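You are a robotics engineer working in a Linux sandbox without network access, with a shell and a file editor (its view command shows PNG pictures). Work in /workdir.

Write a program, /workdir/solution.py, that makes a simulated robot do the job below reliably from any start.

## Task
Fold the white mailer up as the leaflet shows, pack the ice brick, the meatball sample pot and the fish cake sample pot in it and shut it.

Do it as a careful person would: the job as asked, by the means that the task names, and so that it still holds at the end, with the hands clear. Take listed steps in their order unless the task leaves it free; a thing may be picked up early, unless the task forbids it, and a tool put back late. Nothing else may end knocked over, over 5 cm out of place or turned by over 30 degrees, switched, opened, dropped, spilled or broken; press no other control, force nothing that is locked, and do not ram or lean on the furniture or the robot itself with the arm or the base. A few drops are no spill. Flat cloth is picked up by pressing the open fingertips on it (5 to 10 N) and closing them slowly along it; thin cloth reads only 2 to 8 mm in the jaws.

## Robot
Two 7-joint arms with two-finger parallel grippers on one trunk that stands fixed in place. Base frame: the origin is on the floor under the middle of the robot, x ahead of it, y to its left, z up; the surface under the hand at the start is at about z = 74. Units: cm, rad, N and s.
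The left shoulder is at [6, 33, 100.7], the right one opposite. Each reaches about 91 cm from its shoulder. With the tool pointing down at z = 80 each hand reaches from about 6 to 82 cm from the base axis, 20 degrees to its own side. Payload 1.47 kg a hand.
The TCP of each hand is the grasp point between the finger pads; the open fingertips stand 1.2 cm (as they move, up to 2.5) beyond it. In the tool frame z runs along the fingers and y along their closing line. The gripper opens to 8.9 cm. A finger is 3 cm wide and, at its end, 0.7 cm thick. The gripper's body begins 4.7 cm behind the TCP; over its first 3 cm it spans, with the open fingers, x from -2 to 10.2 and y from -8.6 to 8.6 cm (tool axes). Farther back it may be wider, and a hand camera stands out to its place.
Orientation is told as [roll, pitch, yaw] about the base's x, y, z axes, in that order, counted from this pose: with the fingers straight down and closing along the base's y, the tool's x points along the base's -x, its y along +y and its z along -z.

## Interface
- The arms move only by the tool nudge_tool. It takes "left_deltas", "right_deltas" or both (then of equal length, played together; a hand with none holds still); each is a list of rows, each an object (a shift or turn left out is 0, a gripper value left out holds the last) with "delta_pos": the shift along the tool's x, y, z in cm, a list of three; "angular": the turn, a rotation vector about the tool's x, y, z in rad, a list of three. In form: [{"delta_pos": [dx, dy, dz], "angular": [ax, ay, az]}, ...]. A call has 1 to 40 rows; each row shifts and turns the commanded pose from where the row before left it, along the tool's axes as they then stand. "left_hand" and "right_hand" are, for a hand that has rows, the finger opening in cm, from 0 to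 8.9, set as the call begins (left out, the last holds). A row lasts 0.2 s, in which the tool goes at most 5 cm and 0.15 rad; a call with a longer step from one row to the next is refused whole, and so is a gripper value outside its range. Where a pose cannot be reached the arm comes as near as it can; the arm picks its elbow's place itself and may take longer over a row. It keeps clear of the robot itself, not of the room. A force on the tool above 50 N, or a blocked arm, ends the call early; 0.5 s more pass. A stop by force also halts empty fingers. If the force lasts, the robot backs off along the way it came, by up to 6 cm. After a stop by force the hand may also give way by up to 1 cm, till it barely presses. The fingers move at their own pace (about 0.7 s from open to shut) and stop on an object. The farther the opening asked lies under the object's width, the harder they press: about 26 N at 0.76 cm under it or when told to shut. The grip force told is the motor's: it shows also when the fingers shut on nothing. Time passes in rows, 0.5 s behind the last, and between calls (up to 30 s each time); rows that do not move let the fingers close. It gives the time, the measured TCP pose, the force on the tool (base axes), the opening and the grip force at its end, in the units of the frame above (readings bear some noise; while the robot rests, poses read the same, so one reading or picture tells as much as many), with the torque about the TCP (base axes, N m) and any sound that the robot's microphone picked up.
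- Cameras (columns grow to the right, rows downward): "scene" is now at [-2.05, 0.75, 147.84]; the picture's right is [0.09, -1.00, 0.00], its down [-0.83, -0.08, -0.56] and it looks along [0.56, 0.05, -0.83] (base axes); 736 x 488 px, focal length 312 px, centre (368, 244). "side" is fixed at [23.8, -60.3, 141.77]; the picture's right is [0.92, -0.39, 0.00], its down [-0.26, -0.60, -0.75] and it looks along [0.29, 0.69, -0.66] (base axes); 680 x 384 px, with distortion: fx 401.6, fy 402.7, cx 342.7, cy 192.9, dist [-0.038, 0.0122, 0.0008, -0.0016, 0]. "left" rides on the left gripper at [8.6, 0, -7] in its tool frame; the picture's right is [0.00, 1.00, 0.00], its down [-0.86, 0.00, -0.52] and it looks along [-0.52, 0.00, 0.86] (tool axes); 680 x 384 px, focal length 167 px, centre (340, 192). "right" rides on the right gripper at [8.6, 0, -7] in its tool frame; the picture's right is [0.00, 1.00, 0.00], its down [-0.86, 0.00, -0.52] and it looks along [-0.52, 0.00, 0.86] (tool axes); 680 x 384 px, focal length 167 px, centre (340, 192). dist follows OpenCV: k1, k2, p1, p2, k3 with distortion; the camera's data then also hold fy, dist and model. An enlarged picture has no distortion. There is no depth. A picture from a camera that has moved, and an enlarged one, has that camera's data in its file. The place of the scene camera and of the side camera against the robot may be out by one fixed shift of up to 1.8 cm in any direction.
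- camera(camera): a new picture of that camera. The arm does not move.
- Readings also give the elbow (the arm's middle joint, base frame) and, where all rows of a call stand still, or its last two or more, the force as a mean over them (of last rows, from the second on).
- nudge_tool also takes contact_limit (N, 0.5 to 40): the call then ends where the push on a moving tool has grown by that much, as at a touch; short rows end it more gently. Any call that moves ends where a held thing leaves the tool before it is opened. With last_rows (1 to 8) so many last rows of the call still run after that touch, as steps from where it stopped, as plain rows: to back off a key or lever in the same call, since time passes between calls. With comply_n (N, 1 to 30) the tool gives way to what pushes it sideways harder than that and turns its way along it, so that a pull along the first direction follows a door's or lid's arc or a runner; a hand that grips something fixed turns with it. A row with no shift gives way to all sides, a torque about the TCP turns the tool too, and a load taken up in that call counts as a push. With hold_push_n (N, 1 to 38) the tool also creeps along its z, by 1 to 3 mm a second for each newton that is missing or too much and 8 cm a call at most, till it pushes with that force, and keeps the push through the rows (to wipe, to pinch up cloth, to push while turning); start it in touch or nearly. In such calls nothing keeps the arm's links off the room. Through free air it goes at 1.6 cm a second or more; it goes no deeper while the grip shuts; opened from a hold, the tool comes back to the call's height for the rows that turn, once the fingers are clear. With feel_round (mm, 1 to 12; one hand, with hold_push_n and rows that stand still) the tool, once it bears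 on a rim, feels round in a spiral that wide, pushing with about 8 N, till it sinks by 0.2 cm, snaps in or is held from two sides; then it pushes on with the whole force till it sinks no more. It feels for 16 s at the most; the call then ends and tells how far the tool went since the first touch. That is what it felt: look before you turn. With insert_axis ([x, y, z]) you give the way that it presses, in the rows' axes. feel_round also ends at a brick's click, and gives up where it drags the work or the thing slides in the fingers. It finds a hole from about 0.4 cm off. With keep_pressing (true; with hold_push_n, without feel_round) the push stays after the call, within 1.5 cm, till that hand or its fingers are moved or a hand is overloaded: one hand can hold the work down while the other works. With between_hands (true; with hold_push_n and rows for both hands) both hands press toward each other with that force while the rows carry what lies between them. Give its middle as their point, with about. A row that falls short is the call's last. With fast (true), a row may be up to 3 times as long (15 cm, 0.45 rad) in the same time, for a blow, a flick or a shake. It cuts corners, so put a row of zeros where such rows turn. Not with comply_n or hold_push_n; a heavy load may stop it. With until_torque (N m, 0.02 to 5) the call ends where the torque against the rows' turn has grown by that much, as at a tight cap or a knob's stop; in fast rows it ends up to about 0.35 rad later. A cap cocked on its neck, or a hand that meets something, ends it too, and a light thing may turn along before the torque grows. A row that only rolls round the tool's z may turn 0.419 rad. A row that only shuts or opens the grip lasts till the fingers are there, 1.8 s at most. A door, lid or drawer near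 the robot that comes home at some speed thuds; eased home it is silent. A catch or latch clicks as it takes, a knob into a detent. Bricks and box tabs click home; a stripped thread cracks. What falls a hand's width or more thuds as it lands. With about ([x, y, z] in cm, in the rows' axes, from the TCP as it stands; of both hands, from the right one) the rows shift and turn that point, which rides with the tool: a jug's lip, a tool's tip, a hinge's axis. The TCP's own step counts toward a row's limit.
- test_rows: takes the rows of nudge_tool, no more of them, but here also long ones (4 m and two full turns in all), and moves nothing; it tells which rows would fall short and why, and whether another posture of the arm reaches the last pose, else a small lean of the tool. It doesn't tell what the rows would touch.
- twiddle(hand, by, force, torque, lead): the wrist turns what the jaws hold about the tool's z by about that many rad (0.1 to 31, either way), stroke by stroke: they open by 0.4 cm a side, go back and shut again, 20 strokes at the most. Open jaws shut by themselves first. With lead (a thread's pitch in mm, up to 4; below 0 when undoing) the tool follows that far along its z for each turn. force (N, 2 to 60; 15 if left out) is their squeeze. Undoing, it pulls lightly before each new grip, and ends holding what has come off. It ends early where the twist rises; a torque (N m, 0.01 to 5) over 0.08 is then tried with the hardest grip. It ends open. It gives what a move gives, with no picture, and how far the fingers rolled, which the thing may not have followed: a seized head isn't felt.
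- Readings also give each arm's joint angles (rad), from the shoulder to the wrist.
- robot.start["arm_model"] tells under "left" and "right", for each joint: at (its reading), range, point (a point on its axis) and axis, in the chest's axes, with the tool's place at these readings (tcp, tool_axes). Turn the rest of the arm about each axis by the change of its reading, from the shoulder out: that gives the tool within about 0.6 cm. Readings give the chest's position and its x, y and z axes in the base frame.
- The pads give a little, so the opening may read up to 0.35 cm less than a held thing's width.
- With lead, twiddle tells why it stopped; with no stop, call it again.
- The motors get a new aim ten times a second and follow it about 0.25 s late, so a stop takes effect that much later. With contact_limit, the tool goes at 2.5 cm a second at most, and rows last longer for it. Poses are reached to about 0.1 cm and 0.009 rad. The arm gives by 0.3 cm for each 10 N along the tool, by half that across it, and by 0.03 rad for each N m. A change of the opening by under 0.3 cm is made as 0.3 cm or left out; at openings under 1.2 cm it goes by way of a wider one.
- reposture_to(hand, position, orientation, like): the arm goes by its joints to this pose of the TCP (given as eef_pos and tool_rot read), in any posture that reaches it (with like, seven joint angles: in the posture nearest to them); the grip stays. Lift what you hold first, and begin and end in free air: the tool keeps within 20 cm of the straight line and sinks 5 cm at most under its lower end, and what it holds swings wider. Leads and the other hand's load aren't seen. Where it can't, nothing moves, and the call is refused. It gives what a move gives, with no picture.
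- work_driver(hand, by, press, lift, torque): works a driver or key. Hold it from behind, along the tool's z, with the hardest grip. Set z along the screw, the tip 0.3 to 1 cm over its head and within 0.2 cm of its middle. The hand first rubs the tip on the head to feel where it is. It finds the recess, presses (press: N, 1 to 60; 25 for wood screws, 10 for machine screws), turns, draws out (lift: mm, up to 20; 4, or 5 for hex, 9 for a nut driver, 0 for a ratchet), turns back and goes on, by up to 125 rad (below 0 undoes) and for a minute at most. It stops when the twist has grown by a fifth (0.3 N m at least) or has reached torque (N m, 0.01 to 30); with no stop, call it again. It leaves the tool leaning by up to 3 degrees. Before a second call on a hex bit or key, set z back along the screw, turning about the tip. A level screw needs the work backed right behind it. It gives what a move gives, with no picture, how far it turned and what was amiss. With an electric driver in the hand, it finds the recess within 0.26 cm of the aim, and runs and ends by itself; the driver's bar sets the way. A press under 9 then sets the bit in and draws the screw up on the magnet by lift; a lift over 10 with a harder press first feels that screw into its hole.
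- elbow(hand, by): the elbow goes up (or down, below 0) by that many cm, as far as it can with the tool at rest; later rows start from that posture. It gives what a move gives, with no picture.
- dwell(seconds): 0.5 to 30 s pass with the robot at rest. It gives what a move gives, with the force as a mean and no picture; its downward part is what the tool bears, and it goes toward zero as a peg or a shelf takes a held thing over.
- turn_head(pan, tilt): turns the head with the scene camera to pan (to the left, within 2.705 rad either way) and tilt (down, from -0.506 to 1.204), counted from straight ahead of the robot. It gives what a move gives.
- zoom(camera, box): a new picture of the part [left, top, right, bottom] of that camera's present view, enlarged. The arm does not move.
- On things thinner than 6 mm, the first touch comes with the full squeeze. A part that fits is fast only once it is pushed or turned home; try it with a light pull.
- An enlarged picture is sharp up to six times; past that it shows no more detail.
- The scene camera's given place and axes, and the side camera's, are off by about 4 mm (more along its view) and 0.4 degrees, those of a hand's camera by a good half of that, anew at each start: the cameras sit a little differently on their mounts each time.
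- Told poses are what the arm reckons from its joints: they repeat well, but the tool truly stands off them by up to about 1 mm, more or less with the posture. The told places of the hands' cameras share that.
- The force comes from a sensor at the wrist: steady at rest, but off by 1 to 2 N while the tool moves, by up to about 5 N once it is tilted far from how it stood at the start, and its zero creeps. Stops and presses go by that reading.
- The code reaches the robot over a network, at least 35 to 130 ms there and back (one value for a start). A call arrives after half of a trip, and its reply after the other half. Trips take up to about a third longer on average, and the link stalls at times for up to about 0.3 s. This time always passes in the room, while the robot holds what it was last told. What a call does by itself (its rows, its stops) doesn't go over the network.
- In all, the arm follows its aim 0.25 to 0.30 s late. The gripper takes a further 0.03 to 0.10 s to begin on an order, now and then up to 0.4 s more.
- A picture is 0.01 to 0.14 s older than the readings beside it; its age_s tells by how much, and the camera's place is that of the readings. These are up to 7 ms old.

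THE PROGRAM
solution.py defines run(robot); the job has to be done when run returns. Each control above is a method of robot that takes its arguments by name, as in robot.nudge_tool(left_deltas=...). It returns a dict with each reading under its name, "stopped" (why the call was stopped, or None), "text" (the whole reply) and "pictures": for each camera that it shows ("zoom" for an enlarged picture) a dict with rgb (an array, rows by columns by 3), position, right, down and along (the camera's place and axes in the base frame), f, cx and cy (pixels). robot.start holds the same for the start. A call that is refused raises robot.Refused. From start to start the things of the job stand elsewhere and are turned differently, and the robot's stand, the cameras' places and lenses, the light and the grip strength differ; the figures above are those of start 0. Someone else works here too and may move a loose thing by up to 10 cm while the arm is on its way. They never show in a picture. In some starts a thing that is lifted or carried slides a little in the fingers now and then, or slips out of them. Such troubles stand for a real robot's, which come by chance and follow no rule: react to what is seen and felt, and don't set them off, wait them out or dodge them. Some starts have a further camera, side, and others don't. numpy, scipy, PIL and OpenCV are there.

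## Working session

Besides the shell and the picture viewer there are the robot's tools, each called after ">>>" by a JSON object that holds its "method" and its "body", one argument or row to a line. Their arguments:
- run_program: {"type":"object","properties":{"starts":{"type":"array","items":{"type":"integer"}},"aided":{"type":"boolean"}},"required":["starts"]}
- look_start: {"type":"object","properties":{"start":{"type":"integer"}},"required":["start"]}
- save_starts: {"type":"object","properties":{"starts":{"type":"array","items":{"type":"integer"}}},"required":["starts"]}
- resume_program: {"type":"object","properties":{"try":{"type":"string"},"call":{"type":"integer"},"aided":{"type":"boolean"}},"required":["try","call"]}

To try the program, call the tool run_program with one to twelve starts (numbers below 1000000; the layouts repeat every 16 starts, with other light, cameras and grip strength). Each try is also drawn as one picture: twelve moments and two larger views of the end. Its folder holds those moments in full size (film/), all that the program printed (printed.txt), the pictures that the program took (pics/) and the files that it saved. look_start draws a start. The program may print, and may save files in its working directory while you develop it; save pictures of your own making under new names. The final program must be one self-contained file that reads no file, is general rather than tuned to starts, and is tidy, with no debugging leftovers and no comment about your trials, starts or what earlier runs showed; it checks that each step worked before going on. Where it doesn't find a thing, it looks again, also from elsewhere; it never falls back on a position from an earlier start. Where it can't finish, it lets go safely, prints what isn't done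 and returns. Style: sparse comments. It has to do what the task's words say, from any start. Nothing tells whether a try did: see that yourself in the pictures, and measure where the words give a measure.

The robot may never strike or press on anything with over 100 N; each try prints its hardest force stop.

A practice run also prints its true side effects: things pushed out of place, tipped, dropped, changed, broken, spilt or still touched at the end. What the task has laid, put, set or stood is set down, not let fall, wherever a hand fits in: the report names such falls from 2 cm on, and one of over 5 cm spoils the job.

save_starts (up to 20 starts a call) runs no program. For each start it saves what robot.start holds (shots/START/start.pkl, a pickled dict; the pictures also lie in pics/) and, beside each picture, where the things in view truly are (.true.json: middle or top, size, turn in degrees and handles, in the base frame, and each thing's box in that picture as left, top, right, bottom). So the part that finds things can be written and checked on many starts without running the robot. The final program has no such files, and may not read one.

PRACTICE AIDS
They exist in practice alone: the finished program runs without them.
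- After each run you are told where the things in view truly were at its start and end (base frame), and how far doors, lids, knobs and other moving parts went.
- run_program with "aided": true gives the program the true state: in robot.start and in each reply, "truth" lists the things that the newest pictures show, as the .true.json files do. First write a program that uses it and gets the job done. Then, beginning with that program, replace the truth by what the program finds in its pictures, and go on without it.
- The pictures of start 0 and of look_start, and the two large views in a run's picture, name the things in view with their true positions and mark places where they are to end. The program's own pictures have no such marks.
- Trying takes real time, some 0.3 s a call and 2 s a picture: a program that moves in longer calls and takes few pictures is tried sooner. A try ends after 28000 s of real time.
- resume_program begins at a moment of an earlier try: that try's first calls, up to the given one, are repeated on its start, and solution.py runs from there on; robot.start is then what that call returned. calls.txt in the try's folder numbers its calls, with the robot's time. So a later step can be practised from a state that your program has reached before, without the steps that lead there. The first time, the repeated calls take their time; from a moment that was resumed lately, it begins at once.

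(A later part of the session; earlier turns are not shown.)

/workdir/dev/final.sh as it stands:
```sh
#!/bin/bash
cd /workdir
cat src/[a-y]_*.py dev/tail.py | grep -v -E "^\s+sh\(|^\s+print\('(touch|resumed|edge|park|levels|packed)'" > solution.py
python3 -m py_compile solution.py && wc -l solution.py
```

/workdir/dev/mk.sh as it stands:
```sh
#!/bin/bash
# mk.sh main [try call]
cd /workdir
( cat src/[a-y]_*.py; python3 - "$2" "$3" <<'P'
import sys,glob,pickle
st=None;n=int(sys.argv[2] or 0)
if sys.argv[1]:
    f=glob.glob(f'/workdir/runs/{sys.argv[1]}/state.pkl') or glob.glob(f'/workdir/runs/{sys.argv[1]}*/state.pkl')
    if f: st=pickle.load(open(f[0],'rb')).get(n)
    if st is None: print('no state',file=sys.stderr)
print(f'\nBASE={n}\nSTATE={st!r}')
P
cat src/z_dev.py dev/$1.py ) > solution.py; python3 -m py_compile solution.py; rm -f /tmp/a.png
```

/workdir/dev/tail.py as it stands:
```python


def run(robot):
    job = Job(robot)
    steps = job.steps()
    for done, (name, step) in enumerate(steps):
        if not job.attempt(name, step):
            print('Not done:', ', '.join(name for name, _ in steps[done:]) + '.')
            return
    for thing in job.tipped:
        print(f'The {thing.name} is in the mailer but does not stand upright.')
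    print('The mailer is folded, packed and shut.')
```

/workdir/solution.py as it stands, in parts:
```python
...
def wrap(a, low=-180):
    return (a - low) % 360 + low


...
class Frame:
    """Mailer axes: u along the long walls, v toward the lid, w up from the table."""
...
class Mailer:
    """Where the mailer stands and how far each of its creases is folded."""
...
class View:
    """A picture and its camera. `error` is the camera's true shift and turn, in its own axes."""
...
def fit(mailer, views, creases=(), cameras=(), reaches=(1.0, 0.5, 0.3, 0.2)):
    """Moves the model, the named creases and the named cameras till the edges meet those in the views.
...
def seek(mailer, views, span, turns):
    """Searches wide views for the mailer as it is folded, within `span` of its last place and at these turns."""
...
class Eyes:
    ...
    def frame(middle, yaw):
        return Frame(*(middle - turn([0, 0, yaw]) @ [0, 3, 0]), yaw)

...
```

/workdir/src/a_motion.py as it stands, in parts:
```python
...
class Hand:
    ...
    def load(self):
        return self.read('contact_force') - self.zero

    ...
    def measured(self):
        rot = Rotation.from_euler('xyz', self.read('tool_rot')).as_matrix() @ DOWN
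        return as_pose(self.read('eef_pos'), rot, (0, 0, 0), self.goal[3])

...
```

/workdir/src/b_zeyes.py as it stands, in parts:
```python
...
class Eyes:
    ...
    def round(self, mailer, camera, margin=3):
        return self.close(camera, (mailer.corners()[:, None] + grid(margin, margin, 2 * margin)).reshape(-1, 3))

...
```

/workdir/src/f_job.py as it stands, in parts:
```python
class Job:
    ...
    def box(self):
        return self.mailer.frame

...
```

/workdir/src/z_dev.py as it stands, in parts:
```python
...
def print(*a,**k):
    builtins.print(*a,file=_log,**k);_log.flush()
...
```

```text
truly, parts that move: white mailer back wall turns from 90 (shut) to 0 (open) degrees: -0 at the start, -0 to 146.1 on the way, 91.4 at the end; white mailer right back ear turns from 90 (shut) to 0 (open) degrees: 0 at the start, -23.1 to 157.7 on the way, 89.4 at the end; white mailer right lid wing turns from 90 (shut) to 0 (open) degrees: 0 at the start, 0 to 159.8 on the way, 94.9 at the end; white mailer lid turns from 90 (shut) to 0 (open) degrees: -0 at the start, -0.6 to 91.2 on the way, 91.2 at the end; white mailer right outer wall turns from 90 (shut) to 0 (open) degrees: -0 at the start, -0 to 90.5 on the way, 89.5 at the end; white mailer left front ear turns from 90 (shut) to 0 (open) degrees: -0 at the start, -0.2 to 154.5 on the way, 89.4 at the end; white mailer tuck flap turns from 90 (shut) to 0 (open) degrees: -0 at the start, -0 to 125.8 on the way, 88.3 at the end; white mailer right wall top turns from 90 (shut) to 0 (open) degrees: -0 at the start, -0 to 99.3 on the way, 91 at the end
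The mailer is folded, packed and shut.

start 2011: the program ran to its end; ended at 844 s after 487 calls; force stops 0; side effects: none; picture: runs/084_start2011/film.png
truly, at the start (base frame, cm): white mailer middle [47.3, 11.0, 74.1], turned 169.0 degrees; ice brick middle [43.9, -25.9, 75.0], turned 10.0 degrees; white mailer inside top [47.2, 10.6, 74.3], turned 169.0 degrees; meatball sample pot middle [41.8, 29.4, 75.1], turned -6.0 degrees; fish cake sample pot middle [37.8, 40.1, 75.1], turned -57.0 degrees; white mailer tuck flap middle [43.1, -11.3, 74.1], turned to -0.0 degrees (shut 90.0, open 0.0); white mailer lid middle [44.4, -4.2, 74.1], turned to -0.0 degrees (shut 90.0, open 0.0); white mailer left lid wing middle [54.3, -6.1, 74.1], turned to 0.0 degrees (shut 90.0, open 0.0); white mailer back wall middle [45.8, 3.3, 74.1], turned to -0.0 degrees (shut 90.0, open 0.0); white mailer right lid wing middle [34.4, -2.4, 74.1], turned to 0.0 degrees (shut 90.0, open 0.0); white mailer left back ear middle [56.9, 1.4, 74.1], turned to 0.0 degrees (shut 90.0, open 0.0); white mailer right back ear middle [34.8, 5.5, 74.1], turned to 0.0 degrees (shut 90.0, open 0.0); white mailer right front ear middle [37.7, 20.6, 74.1], turned to -0.0 degrees (shut 90.0, open 0.0); white mailer left outer wall middle [59.1, 8.8, 74.1], turned to -0.0 degrees (shut 90.0, open 0.0); white mailer front wall middle [48.7, 18.6, 74.1], turned to 0.0 degrees (shut 90.0, open 0.0); white mailer right outer wall middle [35.5, 13.2, 74.1], turned to -0.0 degrees (shut 90.0, open 0.0)
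truly, at the end (base frame, cm): white mailer middle [47.2, 0.6, 74.1], turned 90.0 degrees; white mailer inside top [46.8, 0.6, 74.3], turned 90.0 degrees; meatball sample pot middle [44.9, 2.8, 75.4], turned -6.0 degrees; fish cake sample pot middle [48.9, 4.9, 75.4], turned -57.0 degrees; white mailer right wall top middle [47.3, 9.7, 79.5], turned to 89.3 degrees (shut 90.0, open 0.0); white mailer left wall top middle [47.2, -8.4, 79.5], turned to 88.7 degrees (shut 90.0, open 0.0); white mailer right back ear middle [44.4, 9.7, 76.6], turned to 89.4 degrees (shut 90.0, open 0.0); white mailer right outer wall middle [47.3, 10.0, 76.8], turned to 89.5 degrees (shut 90.0, open 0.0); white mailer right inner wall middle [47.3, 9.3, 76.9], turned to 89.9 degrees (shut 90.0, open 0.0); white mailer right lid wing middle [47.2, 8.8, 77.3], turned to 90.4 degrees (shut 90.0, open 0.0); white mailer left back ear middle [44.3, -8.4, 76.6], turned to 89.4 degrees (shut 90.0, open 0.0); white mailer left outer wall middle [47.2, -8.7, 76.8], turned to 89.5 degrees (shut 90.0, open 0.0); white mailer right front ear middle [50.2, 9.6, 76.7], turned to 89.4 degrees (shut 90.0, open 0.0); white mailer left inner wall middle [47.2, -8.0, 76.9], turned to 90.6 degrees (shut 90.0, open 0.0); white mailer left lid wing middle [47.2, -7.4, 77.3], turned to 93.9 degrees (shut 90.0, open 0.0); white mailer left front ear middle [50.2, -8.4, 76.7], turned to 89.4 degrees (shut 90.0, open 0.0)
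truly, parts that move: white mailer tuck flap turns from 90 (shut) to 0 (open) degrees: -0 at the start, -0 to 126.5 on the way, 88.3 at the end; white mailer lid turns from 90 (shut) to 0 (open) degrees: -0 at the start, -0.6 to 91.2 on the way, 91.2 at the end; white mailer left lid wing turns from 90 (shut) to 0 (open) degrees: 0 at the start, -0.6 to 158.1 on the way, 93.9 at the end; white mailer back wall turns from 90 (shut) to 0 (open) degrees: -0 at the start, -0 to 147.1 on the way, 91.4 at the end; white mailer right lid wing turns from 90 (shut) to 0 (open) degrees: 0 at the start, 0 to 152.4 on the way, 90.4 at the end; white mailer left back ear turns from 90 (shut) to 0 (open) degrees: 0 at the start, -26.1 to 157.2 on the way, 89.4 at the end; white mailer right back ear turns from 90 (shut) to 0 (open) degrees: 0 at the start, -26.1 to 156.4 on the way, 89.4 at the end; white mailer right front ear turns from 90 (shut) to 0 (open) degrees: -0 at the start, -0 to 153.2 on the way, 89.4 at the end
The mailer is folded, packed and shut.
```

View /workdir/runs/084_start2000/film.png

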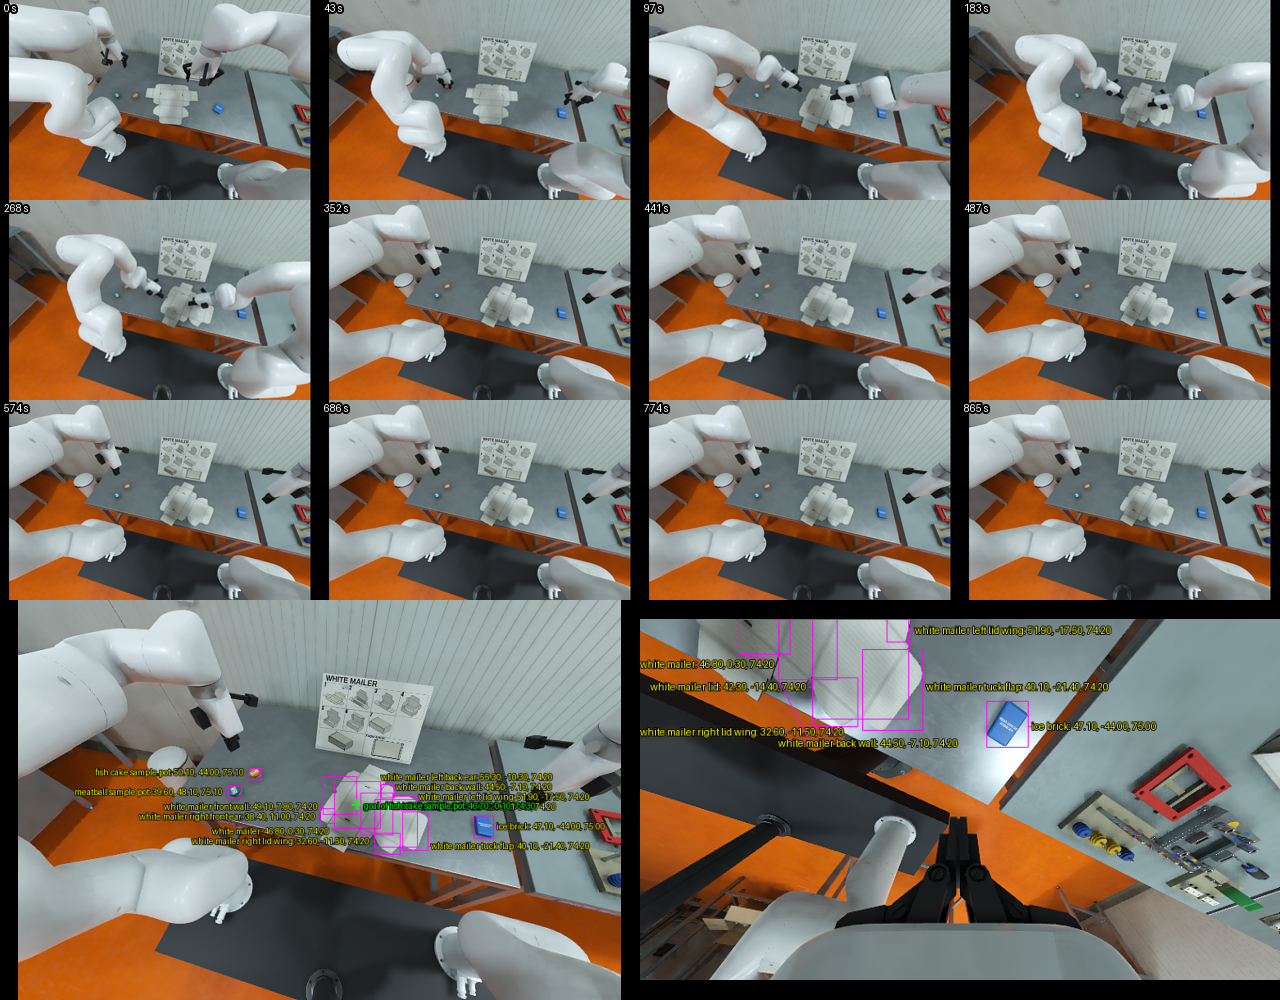

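```bash
cd /workdir && sed -n 28,100p runs/084_start2000/calls.txt | awk '{printf "%s:%s:%s ", $1,$2,substr($4,1,2)}'; python3 - <<'E'
import glob,json,numpy as np
from PIL import Image,ImageDraw
key=lambda s:int(s.split('/')[-1].split('_')[0])
fs=sorted(glob.glob('runs/084_start2000/pics/*_zoom.png'),key=key)[3:]
fs=fs[:8]+fs[-3:]+[sorted(glob.glob('runs/084_start2011/pics/*_zoom.png'),key=key)[-5]]
o=Image.new('RGB',(4*390,260*3))
for i,f in enumerate(fs):
    im=Image.open(f);im.thumbnail((390,260));ImageDraw.Draw(im).text((2,2),f[9:],fill='yellow');o.paste(im,(390*(i%4),260*(i//4)))
o.save('/tmp/a.png');print(len(fs))
E
```

```text
28:41.9:nu 29:43.1:nu 30:44.7:nu 31:45.7:nu 32:46.8:nu 33:48.3:re 34:49.9:re 35:50.0:zo 36:53.9:nu 37:55.1:nu 38:56.6:nu 39:57.8:nu 40:59.0:nu 41:60.2:nu 42:61.7:nu 43:74.8:nu 44:76.2:nu 45:78.5:re 46:80.8:re 47:80.9:zo 48:84.6:nu 49:85.8:nu 50:87.3:nu 51:88.5:nu 52:89.7:nu 53:90.9:nu 54:92.2:nu 55:93.6:nu 56:95.8:nu 57:97.0:nu 58:99.1:re 59:101.5:re 60:101.6:zo 61:105.3:nu 62:106.5:nu 63:108.0:nu 64:109.2:nu 65:110.5:nu 66:111.9:nu 67:116.5:nu 68:117.8:nu 69:120.0:re 70:122.3:re 71:122.3:zo 72:126.0:nu 73:127.3:nu 74:128.7:nu 75:130.1:nu 76:131.4:nu 77:132.6:nu 78:133.8:nu 79:135.1:nu 80:136.3:nu 81:137.7:nu 82:142.4:nu 83:143.8:nu 84:145.9:re 85:148.1:re 86:148.2:zo 87:151.9:nu 88:153.1:nu 89:154.7:nu 90:155.9:nu 91:157.1:nu 92:158.6:nu 93:163.2:nu 94:164.6:nu 95:166.7:re 96:168.9:re 97:169.0:zo 98:172.7:nu 99:174.0:nu 100:175.4:nu 12
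```

View /tmp/a.png

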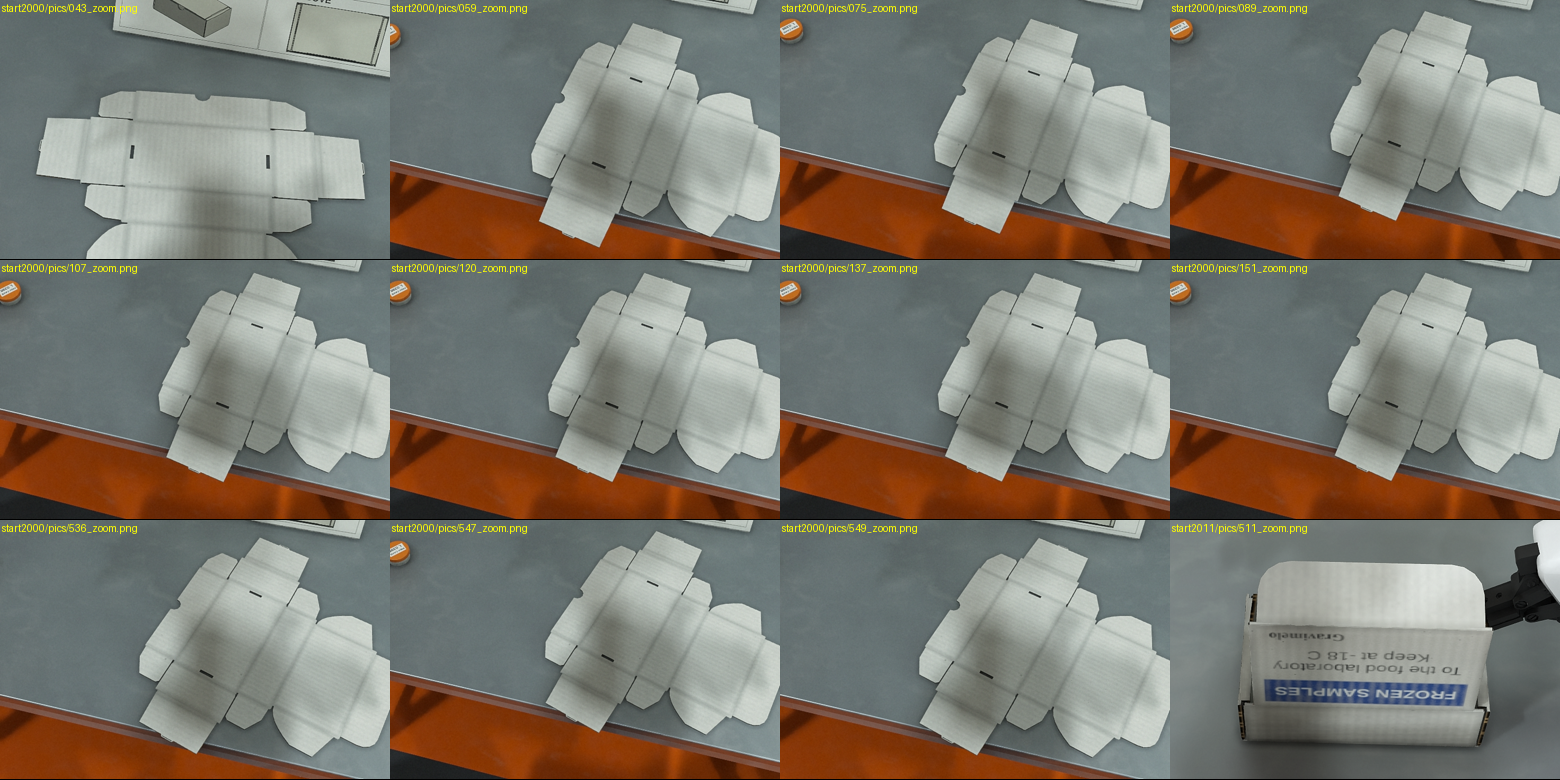

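```bash
cd /workdir && cat > dev/draglog.py <<'E'
VERBOSE=True;CHEAT=False;STOP='fold the back wall'
_db=drag_blank
N=[0]
def drag_blank(arms,box,goal):
    N[0]+=1
    if N[0]>6: raise RuntimeError('enough')
    print('drag',box.origin[:2],round(box.yaw),'->',goal.origin[:2],goal.yaw);return _db(arms,box,goal)
_pr=Hand.press
def _p(self,*a):
    r=_pr(self,*a);print('  press',self.name,r,self.load.round(1),self.measured()[:3],self.goal[:3]);return r
Hand.press=_p
E
dev/mk.sh draglog
```

```text
(no output)
```

>>> {"method": "run_program", "body": {
  "starts": [2000],
  "aided": true
}}

```text
start 2000: the program ran to its end; ended at 198 s after 109 calls; force stops 0; side effects: none; picture: runs/085_start2000/film.png
truly, at the start (base frame, cm): white mailer middle [52.0, 7.2, 74.1], turned 99.0 degrees; ice brick middle [47.2, -28.3, 75.0], turned 64.0 degrees; white mailer inside top [51.6, 7.1, 74.3], turned 99.0 degrees; meatball sample pot middle [39.6, 48.1, 75.1], turned -134.0 degrees; fish cake sample pot middle [42.9, 34.1, 75.1], turned 141.0 degrees; white mailer right inner wall middle [49.3, 24.8, 74.1], turned to 0.0 degrees (shut 90.0, open 0.0); white mailer left lid wing middle [38.2, -5.2, 74.1], turned to 0.0 degrees (shut 90.0, open 0.0); white mailer right wall top middle [49.8, 22.0, 74.1], turned to -0.0 degrees (shut 90.0, open 0.0); white mailer left back ear middle [46.2, -5.1, 74.1], turned to 0.0 degrees (shut 90.0, open 0.0); white mailer lid middle [36.8, 4.8, 74.1], turned to -0.0 degrees (shut 90.0, open 0.0); white mailer right outer wall middle [50.2, 19.0, 74.1], turned to -0.0 degrees (shut 90.0, open 0.0); white mailer back wall middle [44.3, 6.0, 74.1], turned to -0.0 degrees (shut 90.0, open 0.0); white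 mailer tuck flap middle [29.6, 3.7, 74.1], turned to -0.0 degrees (shut 90.0, open 0.0); white mailer left outer wall middle [53.9, -4.7, 74.1], turned to -0.0 degrees (shut 90.0, open 0.0); white mailer right front ear middle [57.9, 19.4, 74.1], turned to -0.0 degrees (shut 90.0, open 0.0); white mailer left wall top middle [54.3, -7.7, 74.1], turned to -0.0 degrees (shut 90.0, open 0.0)
truly, at the end (base frame, cm): white mailer middle [45.9, 0.3, 74.2], turned 169.0 degrees; ice brick middle [47.1, -44.0, 75.0], turned 90.0 degrees; white mailer inside top [45.8, -0.1, 74.3], turned 169.0 degrees; meatball sample pot middle [39.6, 48.1, 75.1], turned -134.0 degrees; fish cake sample pot middle [50.1, 44.0, 75.1], turned 140.0 degrees; white mailer tuck flap middle [41.4, -22.0, 74.2], turned to -0.2 degrees (shut 90.0, open 0.0); white mailer lid middle [42.8, -14.9, 74.2], turned to 0.1 degrees (shut 90.0, open 0.0); white mailer right lid wing middle [32.9, -12.9, 74.2], turned to 0.4 degrees (shut 90.0, open 0.0); white mailer left lid wing middle [52.7, -16.9, 74.2], turned to 0.2 degrees (shut 90.0, open 0.0); white mailer right front ear middle [36.4, 10.0, 74.2], turned to 0.1 degrees (shut 90.0, open 0.0); white mailer back wall middle [44.4, -7.4, 74.1], turned to -0.0 degrees (shut 90.0, open 0.0); white mailer front wall middle [47.5, 7.9, 74.2], turned to 0.0 degrees (shut 90.0, open 0.0)
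truly, parts that move: white mailer right inner wall turns from 90 (shut) to 0 (open) degrees: 0 at the start, 0 to 0 on the way, -0 at the end; white mailer left lid wing turns from 90 (shut) to 0 (open) degrees: 0 at the start, 0 to 0.2 on the way, 0.2 at the end; white mailer right wall top turns from 90 (shut) to 0 (open) degrees: -0 at the start, -0 to -0 on the way, -0 at the end; white mailer left back ear turns from 90 (shut) to 0 (open) degrees: 0 at the start, 0 to 0.3 on the way, 0.3 at the end; white mailer lid turns from 90 (shut) to 0 (open) degrees: -0 at the start, -0 to 0.2 on the way, 0.1 at the end; white mailer right outer wall turns from 90 (shut) to 0 (open) degrees: -0 at the start, -0 to 0.1 on the way, 0 at the end; white mailer back wall turns from 90 (shut) to 0 (open) degrees: -0 at the start, -0 to -0 on the way, -0 at the end; white mailer tuck flap turns from 90 (shut) to 0 (open) degrees: -0 at the start, -0.4 to -0 on the way, -0.2 at the end
```

```bash
cd /workdir && dev/final.sh; grep -v spot runs/085_start2000/log.txt | sed -e 's/  */ /g' | cut -c1-200 | head -60
```

```text
1636 solution.py
== things 0 0.0
edge 28.0
== make_room 8 7.5
park ice brick [ 47. -44. 74.]
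 press right True [-0.1 0.1 3.2] [ 48.56 -44.01 74.58] [ 48.5 -44. 74.48]
park fish cake sample pot [50. 44. 74.]
 press left True [-0.6 -0.2 2.8] [50.03 44.02 74.61] [50. 44. 74.49]
== blank_out 38 56.5
!! 39 look [51.8 7.05] 278.8 q=0.67 err [-0.2 -0.15] 179.8 
drag [51.8 7.05] 279 -> [44. 0.] 0
 press left True [-1.6 1.1 6.9] [62.48 13.93 74.65] [62.42 13.94 74.23]
 press right True [-2.4 -1.8 6.4] [47.09 1.09 74.69] [47.1 1.08 74.38]
47 dragged L [ 0.9 5.3 11.4] R [-1.7 -4.6 8.9] [43.6, 1.8, 74.1] 169.0 0 
!! 51 look [43.39 1.72] 349.6 q=0.63 err [-0.21 -0.08] 179.6 
drag [43.39 1.72] 350 -> [44. 0.] 0
 press left True [-1.8 0.3 6. ] [45.07 14.52 74.43] [45.07 14.61 74.2 ]
 press right True [-2.2 -1.3 7.6] [42.81 -5.27 74.7 ] [42.8 -5.27 74.38]
59 dragged L [ 3.7 -0.1 5.2] R [-3.1 -0.3 7.3] [45.7, 0.4, 74.2] 170.0 0 
!! 63 look [45.56 0.28] 349.8 q=0.64 err [-0.24 -0.12] 179.8 
drag [45.56 0.28] 350 -> [44. 0.] 0
 press left True [-2.6 0.9 8.1] [47.2 13.12 74.43] [47.2 13.17 74.15]
 press right True [-2. -1.6 7. ] [44.97 -6.68 74.7 ] [44.98 -6.71 74.36]
71 dragged L [3.6 0.5 6.1] R [-3.7 -0.1 8.4] [45.7, 0.3, 74.2] 169.0 0 
!! 75 look [45.5 0.17] 349.4 q=0.63 err [-0.2 -0.13] -179.6 
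drag [45.5 0.17] 349 -> [44. 0.] 0
 press left True [-2.8 0.8 7.5] [47.22 12.97 74.44] [47.2 13.05 74.13]
 press right True [-2.4 -1.2 7.3] [44.91 -6.74 74.7 ] [44.9 -6.81 74.47]
83 dragged L [4. 0.5 5.8] R [-3.3 0.3 7. ] [45.8, 0.2, 74.1] 169.0 0 
!! 87 look [45.61 0.1 ] 349.3 q=0.64 err [-0.19 -0.1 ] -179.7 
drag [45.61 0.1 ] 349 -> [44. 0.] 0
 press left True [-2.7 2. 6. ] [47.34 13.02 74.43] [47.33 12.97 74.2 ]
 press right True [-2.4 -1.4 7.2] [44.97 -6.91 74.7 ] [45. -6.89 74.36]
94 dragged L [3.3 0.3 5.8] R [-4.3 0. 9.3] [45.8, 0.4, 74.2] 169.0 0 
!! 98 look [45.63 0.26] 348.9 q=0.64 err [-0.17 -0.14] 179.9 
drag [45.63 0.26] 349 -> [44. 0.] 0
 press left True [-3.3 0.9 7.9] [47.44 13.05 74.43] [47.42 13.13 74.15]
 press right True [-2. -1. 7.1] [44.99 -6.68 74.72] [45. -6.72 74.37]
105 dragged L [3.7 1. 6.1] R [-4.1 -0.8 8.7] [45.9, 0.3, 74.2] 169.0 0 
!! 109 look [45.71 0.17] 348.5 q=0.63 err [-0.19 -0.13] 179.5 
Traceback (most recent call last):
 File "solution.py", line 1778, in run
 if not J.attempt(name,step): print('GAVE UP');break
 ~~~~~~~~~^^^^^^^^^^^
 File "solution.py", line 1663, in attempt
 step()
 ~~~~^^
 File "solution.py", line 1398, in place_blank
 self.mailer.frame, level = drag_blank(self.arms, self.box, self.flat_goal), None
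 ~~~~~~~~~~^^^^^^^^^^^^^^^^^^^^^^^^^^^^^^^^^^^^^
 File "solution.py", line 1788, in drag_blank
 if N[0]>6: raise RuntimeError('enough')
 ^^^^^^^^^^^^^^^^^^^^^^^^^^^^
RuntimeError: enough
```

```bash
cd /workdir && cat > dev/flip.py <<'E'
import sys,json,glob,re,numpy as np,time
sys.path.insert(0,'/workdir')
import solution as S
from PIL import Image
from multiprocessing import Pool
TR={0:(52,7.2,99),1:(64.6,7.7,136),2:(58.2,.4,-33),3:(38.8,-4.6,-67),4:(61.9,-8.2,18),5:(43.1,8.5,-108),6:(51.9,0,31),7:(55.6,3.2,-132),8:(51.5,2,57),9:(45.7,-10.3,106),10:(40.2,-2.8,-133),11:(47.3,11,169),12:(44.2,3.7,-1),13:(57.7,-10.3,-21),14:(41.3,1.4,-90),15:(60.1,4.2,62)}
def view(f,c):
    j=json.load(open(f.replace('.png','.json')));j['rgb']=np.array(Image.open(f).convert('RGB'))
    return S.View(c,j,np.zeros(6))
def one(d):
    n=int(d.split('start')[1]);x,y,yaw=TR[n%16]
    f=sorted(f for f in glob.glob(d+'/pics/*_scene.png') if '000_' not in f)
    if not f: return ''
    v=view(f[0],'scene');m=S.Mailer(S.Frame(52,0,74,0));t=time.process_time()
    S.seek(m,[v],28,np.arange(0,360,5));t=time.process_time()-t
    out=f'{d[5:]} {f[0][-13:-10]} err {S.wrap(m.frame.yaw-yaw):.0f} t={t:.1f}'
    for k in (0,180):
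        v.error[:]=0;q=S.Mailer(S.Frame(x,y,74,yaw+k));a=S.fit(q,[v],reaches=(1.5,1,.6,.4));b=S.fit(q,[v],cameras=['scene'],reaches=(1,.6,.4))
        s=np.sum([q.support[p] for p in('lid','tuck',('wing',1),('wing',-1))],0)
        out+=f' | {a:.2f} {b:.2f} lid {s[0]}/{s[1]}'
    return out
if __name__=='__main__':
    ds=sorted(glob.glob('runs/07[56]_*')+glob.glob('runs/08[0146-9]_*'))
    with Pool(6) as p:
        for o in p.map(one,ds): print(o)
E
OMP_NUM_THREADS=1 python3 dev/flip.py
```

```text
075_start1 004 err 1 t=4.1 | 0.30 0.76 lid 73/76 | 0.27 0.45 lid 5/76
075_start10 004 err -0 t=3.8 | 0.60 0.76 lid 74/76 | 0.38 0.42 lid 0/76
075_start13 004 err 0 t=4.0 | 0.64 0.73 lid 67/76 | 0.32 0.40 lid 0/76
075_start3 004 err 0 t=3.7 | 0.73 0.77 lid 72/76 | 0.38 0.42 lid 0/76
075_start4 004 err -0 t=4.0 | 0.64 0.74 lid 71/76 | 0.41 0.40 lid 0/76
075_start9 004 err -1 t=3.7 | 0.62 0.72 lid 70/76 | 0.43 0.44 lid 0/76
076_start16 004 err -0 t=4.0 | 0.33 0.74 lid 69/76 | 0.27 0.41 lid 0/76
076_start18 004 err -1 t=3.7 | 0.29 0.72 lid 68/76 | 0.27 0.38 lid 1/76
076_start21 004 err 1 t=4.1 | 0.63 0.76 lid 69/76 | 0.39 0.43 lid 1/76
076_start22 004 err 1 t=3.8 | 0.38 0.74 lid 71/76 | 0.29 0.39 lid 0/76
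076_start24 004 err 1 t=4.0 | 0.67 0.74 lid 67/76 | 0.37 0.45 lid 10/76
076_start27 004 err 0 t=3.8 | 0.27 0.74 lid 73/76 | 0.27 0.42 lid 0/76
076_start28 004 err 1 t=3.8 | 0.46 0.76 lid 72/76 | 0.26 0.41 lid 1/76
076_start31 004 err -1 t=3.7 | 0.74 0.75 lid 71/76 | 0.44 0.40 lid 3/76
080_start100 004 err -0 t=3.9 | 0.38 0.74 lid 71/76 | 0.22 0.40 lid 0/76
080_start101 004 err 0 t=3.7 | 0.55 0.78 lid 71/76 | 0.33 0.45 lid 2/76
080_start102 004 err 0 t=3.8 | 0.35 0.76 lid 71/76 | 0.24 0.44 lid 0/76
080_start103 004 err -0 t=3.7 | 0.65 0.73 lid 64/76 | 0.16 0.24 lid 8/76
080_start104 004 err 0 t=3.8 | 0.62 0.75 lid 73/76 | 0.43 0.43 lid 6/76
080_start105 004 err -1 t=3.7 | 0.62 0.73 lid 73/76 | 0.43 0.44 lid 0/76
080_start106 004 err -0 t=3.9 | 0.75 0.78 lid 74/76 | 0.42 0.43 lid 1/76
080_start107 004 err 0 t=3.7 | 0.43 0.74 lid 73/76 | 0.26 0.41 lid 0/76
081_start108 004 err 0 t=3.8 | 0.53 0.74 lid 70/76 | 0.35 0.40 lid 1/76
081_start109 004 err 0 t=3.6 | 0.58 0.74 lid 69/76 | 0.15 0.23 lid 1/76
081_start110 004 err -0 t=3.8 | 0.76 0.76 lid 70/76 | 0.50 0.50 lid 22/76
081_start111 004 err -1 t=3.9 | 0.38 0.72 lid 68/76 | 0.29 0.43 lid 2/76
081_start112 004 err -0 t=3.8 | 0.61 0.77 lid 73/76 | 0.42 0.47 lid 6/76
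081_start113 004 err 0 t=3.8 | 0.51 0.73 lid 70/76 | 0.35 0.42 lid 9/76
081_start114 004 err -0 t=3.7 | 0.51 0.73 lid 68/76 | 0.27 0.39 lid 0/76
081_start115 004 err 0 t=3.8 | 0.71 0.75 lid 68/76 | 0.42 0.42 lid 2/76
081_start122 004 err -0 t=3.8 | 0.47 0.74 lid 68/76 | 0.29 0.42 lid 0/76
084_start2000 004 err 180 t=3.7 | 0.26 0.74 lid 69/76 | 0.29 0.41 lid 3/76
084_start2001 004 err -0 t=3.8 | 0.59 0.74 lid 67/76 | 0.39 0.41 lid 1/76
084_start2002 004 err -1 t=3.8 | 0.73 0.76 lid 69/76 | 0.42 0.42 lid 1/76
084_start2003 004 err 0 t=3.8 | 0.34 0.75 lid 69/76 | 0.22 0.43 lid 3/76
084_start2004 004 err 0 t=3.8 | 0.67 0.76 lid 73/76 | 0.36 0.41 lid 0/76
084_start2005 004 err 1 t=3.7 | 0.64 0.77 lid 72/76 | 0.40 0.43 lid 1/76
084_start2006 004 err 0 t=3.8 | 0.39 0.75 lid 71/76 | 0.28 0.43 lid 0/76
084_start2007 004 err 0 t=3.7 | 0.58 0.76 lid 65/76 | 0.36 0.44 lid 2/76
084_start2008 004 err 1 t=3.8 | 0.57 0.76 lid 71/76 | 0.43 0.45 lid 8/76
084_start2009 004 err -1 t=3.8 | 0.61 0.74 lid 72/76 | 0.41 0.42 lid 0/76
084_start2010 004 err 0 t=3.8 | 0.71 0.78 lid 73/76 | 0.37 0.44 lid 1/76
084_start2011 004 err 1 t=3.8 | 0.62 0.74 lid 73/76 | 0.41 0.42 lid 0/76
```

```bash
cd /workdir && ls && ls src dev && wc -l src/*.py solution.py && cat dev/flip.py && cat dev/final.sh
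```

```text
__pycache__
dev
pics
runs
shots
solution.py
src
start0
dev:
cnt.py
draglog.py
dry.py
e1.py
e10.py
e2.py
e3.py
e4.py
e5.py
e6.py
e7.py
e8.py
e9.py
edl.py
ends.py
ev.py
f1.py
f2.py
f3.py
f4.py
fault.py
fault2.py
final.sh
final_v1.py.txt
final_v2.py.txt
final_v3.py.txt
flip.py
full.py
g0.py
g1.py
geo.py
grect.py
h1.py
ik.py
lay.py
lg.sh
lib0.py
lk.py
mk.sh
mont.py
mv.py
q.sh
qq.sh
r.sh
rect.py
shutlog.py
t1.py
tail.py
top.py
tt.py
vt.py
z_dev_old.py

src:
a_motion.py
b_model.py
b_vision.py
b_zeyes.py
c_fold.py
d_pack.py
e_shut.py
f_job.py
z_dev.py
   247 src/a_motion.py
    66 src/b_model.py
   206 src/b_vision.py
   140 src/b_zeyes.py
   378 src/c_fold.py
    47 src/d_pack.py
   129 src/e_shut.py
   455 src/f_job.py
   111 src/z_dev.py
  1636 solution.py
  3415 total
import sys,json,glob,re,numpy as np,time
sys.path.insert(0,'/workdir')
import solution as S
from PIL import Image
from multiprocessing import Pool
TR={0:(52,7.2,99),1:(64.6,7.7,136),2:(58.2,.4,-33),3:(38.8,-4.6,-67),4:(61.9,-8.2,18),5:(43.1,8.5,-108),6:(51.9,0,31),7:(55.6,3.2,-132),8:(51.5,2,57),9:(45.7,-10.3,106),10:(40.2,-2.8,-133),11:(47.3,11,169),12:(44.2,3.7,-1),13:(57.7,-10.3,-21),14:(41.3,1.4,-90),15:(60.1,4.2,62)}
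def view(f,c):
    j=json.load(open(f.replace('.png','.json')));j['rgb']=np.array(Image.open(f).convert('RGB'))
    return S.View(c,j,np.zeros(6))
def one(d):
    n=int(d.split('start')[1]);x,y,yaw=TR[n%16]
    f=sorted(f for f in glob.glob(d+'/pics/*_scene.png') if '000_' not in f)
    if not f: return ''
    v=view(f[0],'scene');m=S.Mailer(S.Frame(52,0,74,0));t=time.process_time()
    S.seek(m,[v],28,np.arange(0,360,5));t=time.process_time()-t
    out=f'{d[5:]} {f[0][-13:-10]} err {S.wrap(m.frame.yaw-yaw):.0f} t={t:.1f}'
    for k in (0,180):
        v.error[:]=0;q=S.Mailer(S.Frame(x,y,74,yaw+k));a=S.fit(q,[v],reaches=(1.5,1,.6,.4));b=S.fit(q,[v],cameras=['scene'],reaches=(1,.6,.4))
        s=np.sum([q.support[p] for p in('lid','tuck',('wing',1),('wing',-1))],0)
        out+=f' | {a:.2f} {b:.2f} lid {s[0]}/{s[1]}'
    return out
if __name__=='__main__':
    ds=sorted(glob.glob('runs/07[56]_*')+glob.glob('runs/08[0146-9]_*'))
    with Pool(6) as p:
        for o in p.map(one,ds): print(o)
#!/bin/bash
cd /workdir
cat src/[a-y]_*.py dev/tail.py | grep -v -E "^\s+sh\(|^\s+print\('(touch|resumed|edge|park|levels|packed)'" > solution.py
python3 -m py_compile solution.py && wc -l solution.py
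```

```bash
cd /workdir && cat src/b_vision.py
```

```text
class View:
    """A picture and its camera. `error` is the camera's true shift and turn, in its own axes."""

    def __init__(self, camera, picture, error):
        self.camera, self.error = camera, error
        self.rgb = np.ascontiguousarray(picture['rgb'], np.uint8)
        self.told = np.array(picture['position']), np.array([picture[k] for k in ('right', 'down', 'along')])
        self.f, self.centre = picture['f'], np.array([picture['cx'], picture['cy']]) - 0.5
        self.size = np.array(self.rgb.shape[1::-1])
        self.grey = cv2.GaussianBlur(self.rgb.mean(2).astype(np.float32), (0, 0), 0.9)
        self.slopes = {}

    @property
    def position(self):
        return self.told[0] + self.error[:3] @ self.told[1]

    @property
    def axes(self):
        return turn(self.error[3:]) @ self.told[1]

    def project(self, points):
        d = (points - self.position) @ self.axes.T
        return self.centre + self.f * d[..., :2] / np.maximum(d[..., 2:], 1)

    def scale(self, points):
        return self.f / np.maximum((points - self.position) @ self.axes[2], 1)

    def on_level(self, pixels, z):
        rays = np.concatenate([(pixels - self.centre) / self.f, np.ones(pixels.shape[:-1] + (1,))], -1) @ self.axes
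        return self.position + rays * (z - self.position[2]) / np.minimum(rays[..., 2:], -1e-3)

    def shows(self, pixels, margin=3):
        return np.all((pixels > margin) & (pixels < self.size - 1 - margin), -1)

    def edginess(self, pixels, normals, falling, blur):
        """From -1 to 1: how clearly an edge crosses `normals`; where `falling`, it has to go from bright to dark."""
        blur = max(round(blur), 1)
        if blur not in self.slopes:
            soft = cv2.GaussianBlur(np.log(self.grey + 20), (0, 0), blur)
            slope = np.stack(np.gradient(soft)[::-1], -1) * blur
            self.slopes[blur] = slope / (np.linalg.norm(slope, axis=-1, keepdims=True) + 0.04)
        at = np.clip(np.rint(pixels).astype(int), 0, self.size - 1)
        slope = self.slopes[blur][at[..., 1], at[..., 0]]
        fall = -(slope * normals).sum(-1)
        size = np.linalg.norm(slope, axis=-1) + 1e-6
        return np.where(falling, fall, 2 * fall ** 2 / size - size) * self.shows(pixels)


def within(outline, points, margin=0.):
    """Whether the points lie in the convex outline, grown by `margin`."""
    corners = np.array(outline)
    return (points @ sides(corners).T - (corners * sides(corners)).sum(1)).max(-1) < margin


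def sides(corners):
    along = np.roll(corners, -1, 0) - corners
    normals = along[:, ::-1] * [1, -1] / np.linalg.norm(along, axis=1, keepdims=True)
    return normals * np.sign(((corners - corners.mean(0)) * normals).sum(1, keepdims=True))


def rim_samples():
    """Points round every panel: panel, flat place, outward normal, and the panel beyond if it is a crease."""
    samples = []
    for i, (*_, outline) in enumerate(PANELS.values()):
        corners = np.array(outline)
        for a, b, normal in zip(corners, np.roll(corners, -1, 0), sides(corners)):
            count = int(np.linalg.norm(b - a) / 0.6)
            for point in a + (b - a) * (np.arange(count)[:, None] + 0.5) / max(count, 1):
                beyond = [j for j, (*_, other) in enumerate(PANELS.values()) if j != i and within(other, point + normal * 0.05)]
                if abs(point[0]) > 1.2 or point[1] > -10:
                    samples.append((i, (*point, 0), (*normal, 0), beyond[0] if beyond else -1))
    return [np.array(column) for column in zip(*samples)]


PANEL, FLAT, NORMAL, BEYOND = rim_samples()


class Outline:
    """The edges of the mailer's faces that a view should show."""

    def __init__(self, mailer, view):
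        self.view = view
        rots, shifts = map(np.array, zip(*mailer.placements().values()))
        eyes = np.einsum('pij,pi->pj', rots, view.position - shifts)
        facing = np.sign(eyes[:, 2])
        flat = FLAT + (NORMAL * (BEYOND >= 0)[:, None] + UP * facing[PANEL, None]) * CARD / 2
        points = np.einsum('nij,nj->ni', rots[PANEL], flat) + shifts[PANEL]
        seen = (BEYOND < 0) | (facing[PANEL] < 0) & (facing[BEYOND] > 0)
        seen &= (np.abs(eyes[:, 2]) > 0.12 * np.linalg.norm(eyes, axis=1))[PANEL] & view.shows(view.project(points))
        for j, (*_, outline) in enumerate(PANELS.values()):
            local = (points - shifts[j]) @ rots[j]
            part = local[:, 2:] / (local[:, 2:] - eyes[j, 2])
            seen &= ~((part[:, 0] > 0) & (part[:, 0] < 1) & (PANEL != j) & (BEYOND != j)
                      & within(outline, (local + (eyes[j] - local) * part)[:, :2], 0.15))
        self.panel, self.flat, self.points = PANEL[seen], flat[seen], points[seen]
        self.outward = np.einsum('nij,nj->ni', rots[self.panel], NORMAL[seen])
        self.along = np.cross(self.outward, rots[self.panel, :, 2])
        self.scale = view.scale(self.points)
        # Card is brighter than its own cut edge, and from the head flat card is brighter than the table.
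        rays = view.position - self.points
        cut = (self.outward * rays).sum(1) / np.linalg.norm(rays, axis=1) * CARD * self.scale
        self.falling = (BEYOND[seen] < 0) & (cut > 1) | (rots[self.panel, 2, 2] > 0.9) & (view.camera == 'scene')

    def in_picture(self, rot=np.eye(3), shift=0):
        pixels, ahead, out = (self.view.project((self.points + d * 0.1) @ rot.T + shift) for d in (0, self.along, self.outward))
        normals = (ahead - pixels)[..., ::-1] * [1, -1]
        normals *= np.sign(((out - pixels) * normals).sum(-1, keepdims=True)) / (np.linalg.norm(normals, axis=-1, keepdims=True) + 1e-9)
        return pixels, normals

    def evidence(self, blur, *placing):
        return self.view.edginess(*self.in_picture(*placing), self.falling, blur * np.median(self.scale) if len(self.scale) else 1)

    def match(self, reach):
        """Looks up to `reach` across each edge for a step in brightness."""
        pixels, self.normals = self.in_picture()
        span = np.maximum(self.scale * reach, 2.5)[:, None]
        steps = np.arange(-int(span.max(initial=0)) - 3, int(span.max(initial=0)) + 4)
        line = pixels[:, None] + self.normals[:, None] * steps[:, None]
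        profile = sum(ndimage.map_coordinates(self.view.grey, (line + self.normals[:, None, ::-1] * [k, -k]).T[::-1], order=1, mode='nearest').T
                      for k in (-1.5, 0, 1.5))
        fall = profile[:, :-2] - profile[:, 2:]
        fall = np.where(self.falling[:, None], fall, np.abs(fall))
        strength = np.minimum(fall / (np.maximum(profile[:, :-2], profile[:, 2:]) + 30), 0.2)[:, 1:-1]
        peak = (fall[:, 1:-1] >= fall[:, :-2]) & (fall[:, 1:-1] > fall[:, 2:]) & (strength > 0.035) & (np.abs(steps[2:-2]) <= span)
        best = np.argmax(peak * strength * np.exp(-(steps[2:-2] / span) ** 2), 1)
        row = np.arange(len(best))
        a, b, c = (fall[row, best + k] for k in range(3))
        self.found = peak[row, best]
        self.target = pixels + self.normals * (steps[2 + best] + 0.5 * (a - c) / np.minimum(a - 2 * b + c, -1e-6))[:, None]

    def misses(self, placements):
        rots, shifts = placements
        points = np.einsum('nij,nj->ni', rots[self.panel], self.flat) + shifts[self.panel]
        return np.where(self.found, ((self.view.project(points) - self.target) * self.normals).sum(1) / self.scale, 0)


def fit(mailer, views, creases=(), cameras=(), reaches=(1.0, 0.5, 0.3, 0.2)):
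    """Moves the model, the named creases and the named cameras till the edges meet those in the views.
    Notes for each panel how many of its edge points should be seen and how many are."""
    errors = {view.camera: view.error for view in views if view.camera in cameras}
    start = np.r_[mailer.frame.origin[:2], mailer.frame.yaw, [mailer.angles[name] for name in creases]]
    prior = np.concatenate([start] + [np.zeros(6) for _ in errors])
    spread = np.concatenate([[5, 5, 20], [20] * len(creases)]
                            + [[1] * 3 + [0.4] * 3 if camera == 'scene' else [0.25] * 6 for camera in errors])
    x = np.concatenate([start, *errors.values()])

    def put(x):
        mailer.frame = Frame(*x[:2], mailer.frame.origin[2], x[2])
        mailer.angles.update(zip(creases, x[3:]))
        for error, values in zip(errors.values(), x[len(start):].reshape(-1, 6)):
            error[:] = values
        return tuple(map(np.array, zip(*mailer.placements().values())))

    def misses(x):
        placements = put(x)
        return np.concatenate([outline.misses(placements) for outline in outlines])

    for reach in reaches:
        outlines = [Outline(mailer, view) for view in views]
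        for outline in outlines:
            outline.match(reach)
        miss = misses(x)
        slope = np.array([(misses(x + d) - miss) / 0.01 for d in np.eye(len(x)) * 0.01]).T
        change = np.zeros(len(x))
        for tolerance in np.geomspace(reach, reach / 5, 6):
            weight = 1 / (1 + ((miss + slope @ change) / tolerance) ** 2) ** 2 / 0.1 ** 2
            change = -np.linalg.solve(slope.T * weight @ slope + np.diag(spread ** -2.), slope.T * weight @ miss + (x - prior) / spread ** 2)
        x = x + change
        put(x)
    met = (np.abs(misses(x)) < 0.11) & np.concatenate([outline.found for outline in outlines])
    panel = np.concatenate([outline.panel for outline in outlines])
    mailer.support = {name: (int(met[panel == i].sum()), int((panel == i).sum())) for i, name in enumerate(PANELS)}
    return met.sum() / max(len(met), 50)


def seek(mailer, views, span, turns):
    """Searches wide views for the mailer as it is folded, within `span` of its last place and at these turns."""
    outlines, centre, shifts = [Outline(mailer, view) for view in views], mailer.frame.origin, grid(span, span, 1.5)
    for outline in outlines:
        for name in ('points', 'along', 'outward', 'falling'):
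            setattr(outline, name, getattr(outline, name)[::3])
    ranked = []
    for angle in turns:
        rot = turn([0, 0, angle])
        scores = sum(outline.evidence(0.8, rot, (centre - rot @ centre + shifts)[:, None]).sum(1) for outline in outlines)
        ranked.append((scores.max(), angle, shifts[scores.argmax()]))
    ranked.sort(key=lambda entry: -entry[0])
    places = [Mailer(Frame(*(centre + shift), mailer.frame.yaw + angle), mailer.angles) for _, angle, shift in ranked[:6]]
    mailer.frame = max(places, key=lambda place: fit(place, views, reaches=(1.5, 1, 0.6, 0.4))).frame


def grid(x, y, step):
    return np.array([(a, b, 0) for a in np.arange(-x, x + 0.01, step) for b in np.arange(-y, y + 0.01, step)])


def scan(mailer, views, crease, angles):
    """Sets one crease to the angle that the views bear out best; in doubt, it stays as expected."""
    expected = mailer.angles[crease]

    def score(angle):
        mailer.angles[crease] = angle
        return sum((Outline(mailer, view).evidence(0.2) - 0.17).sum() for view in views) - min(abs(angle - expected) / 10, 3)

    mailer.angles[crease] = max([expected, *angles], key=score)
```

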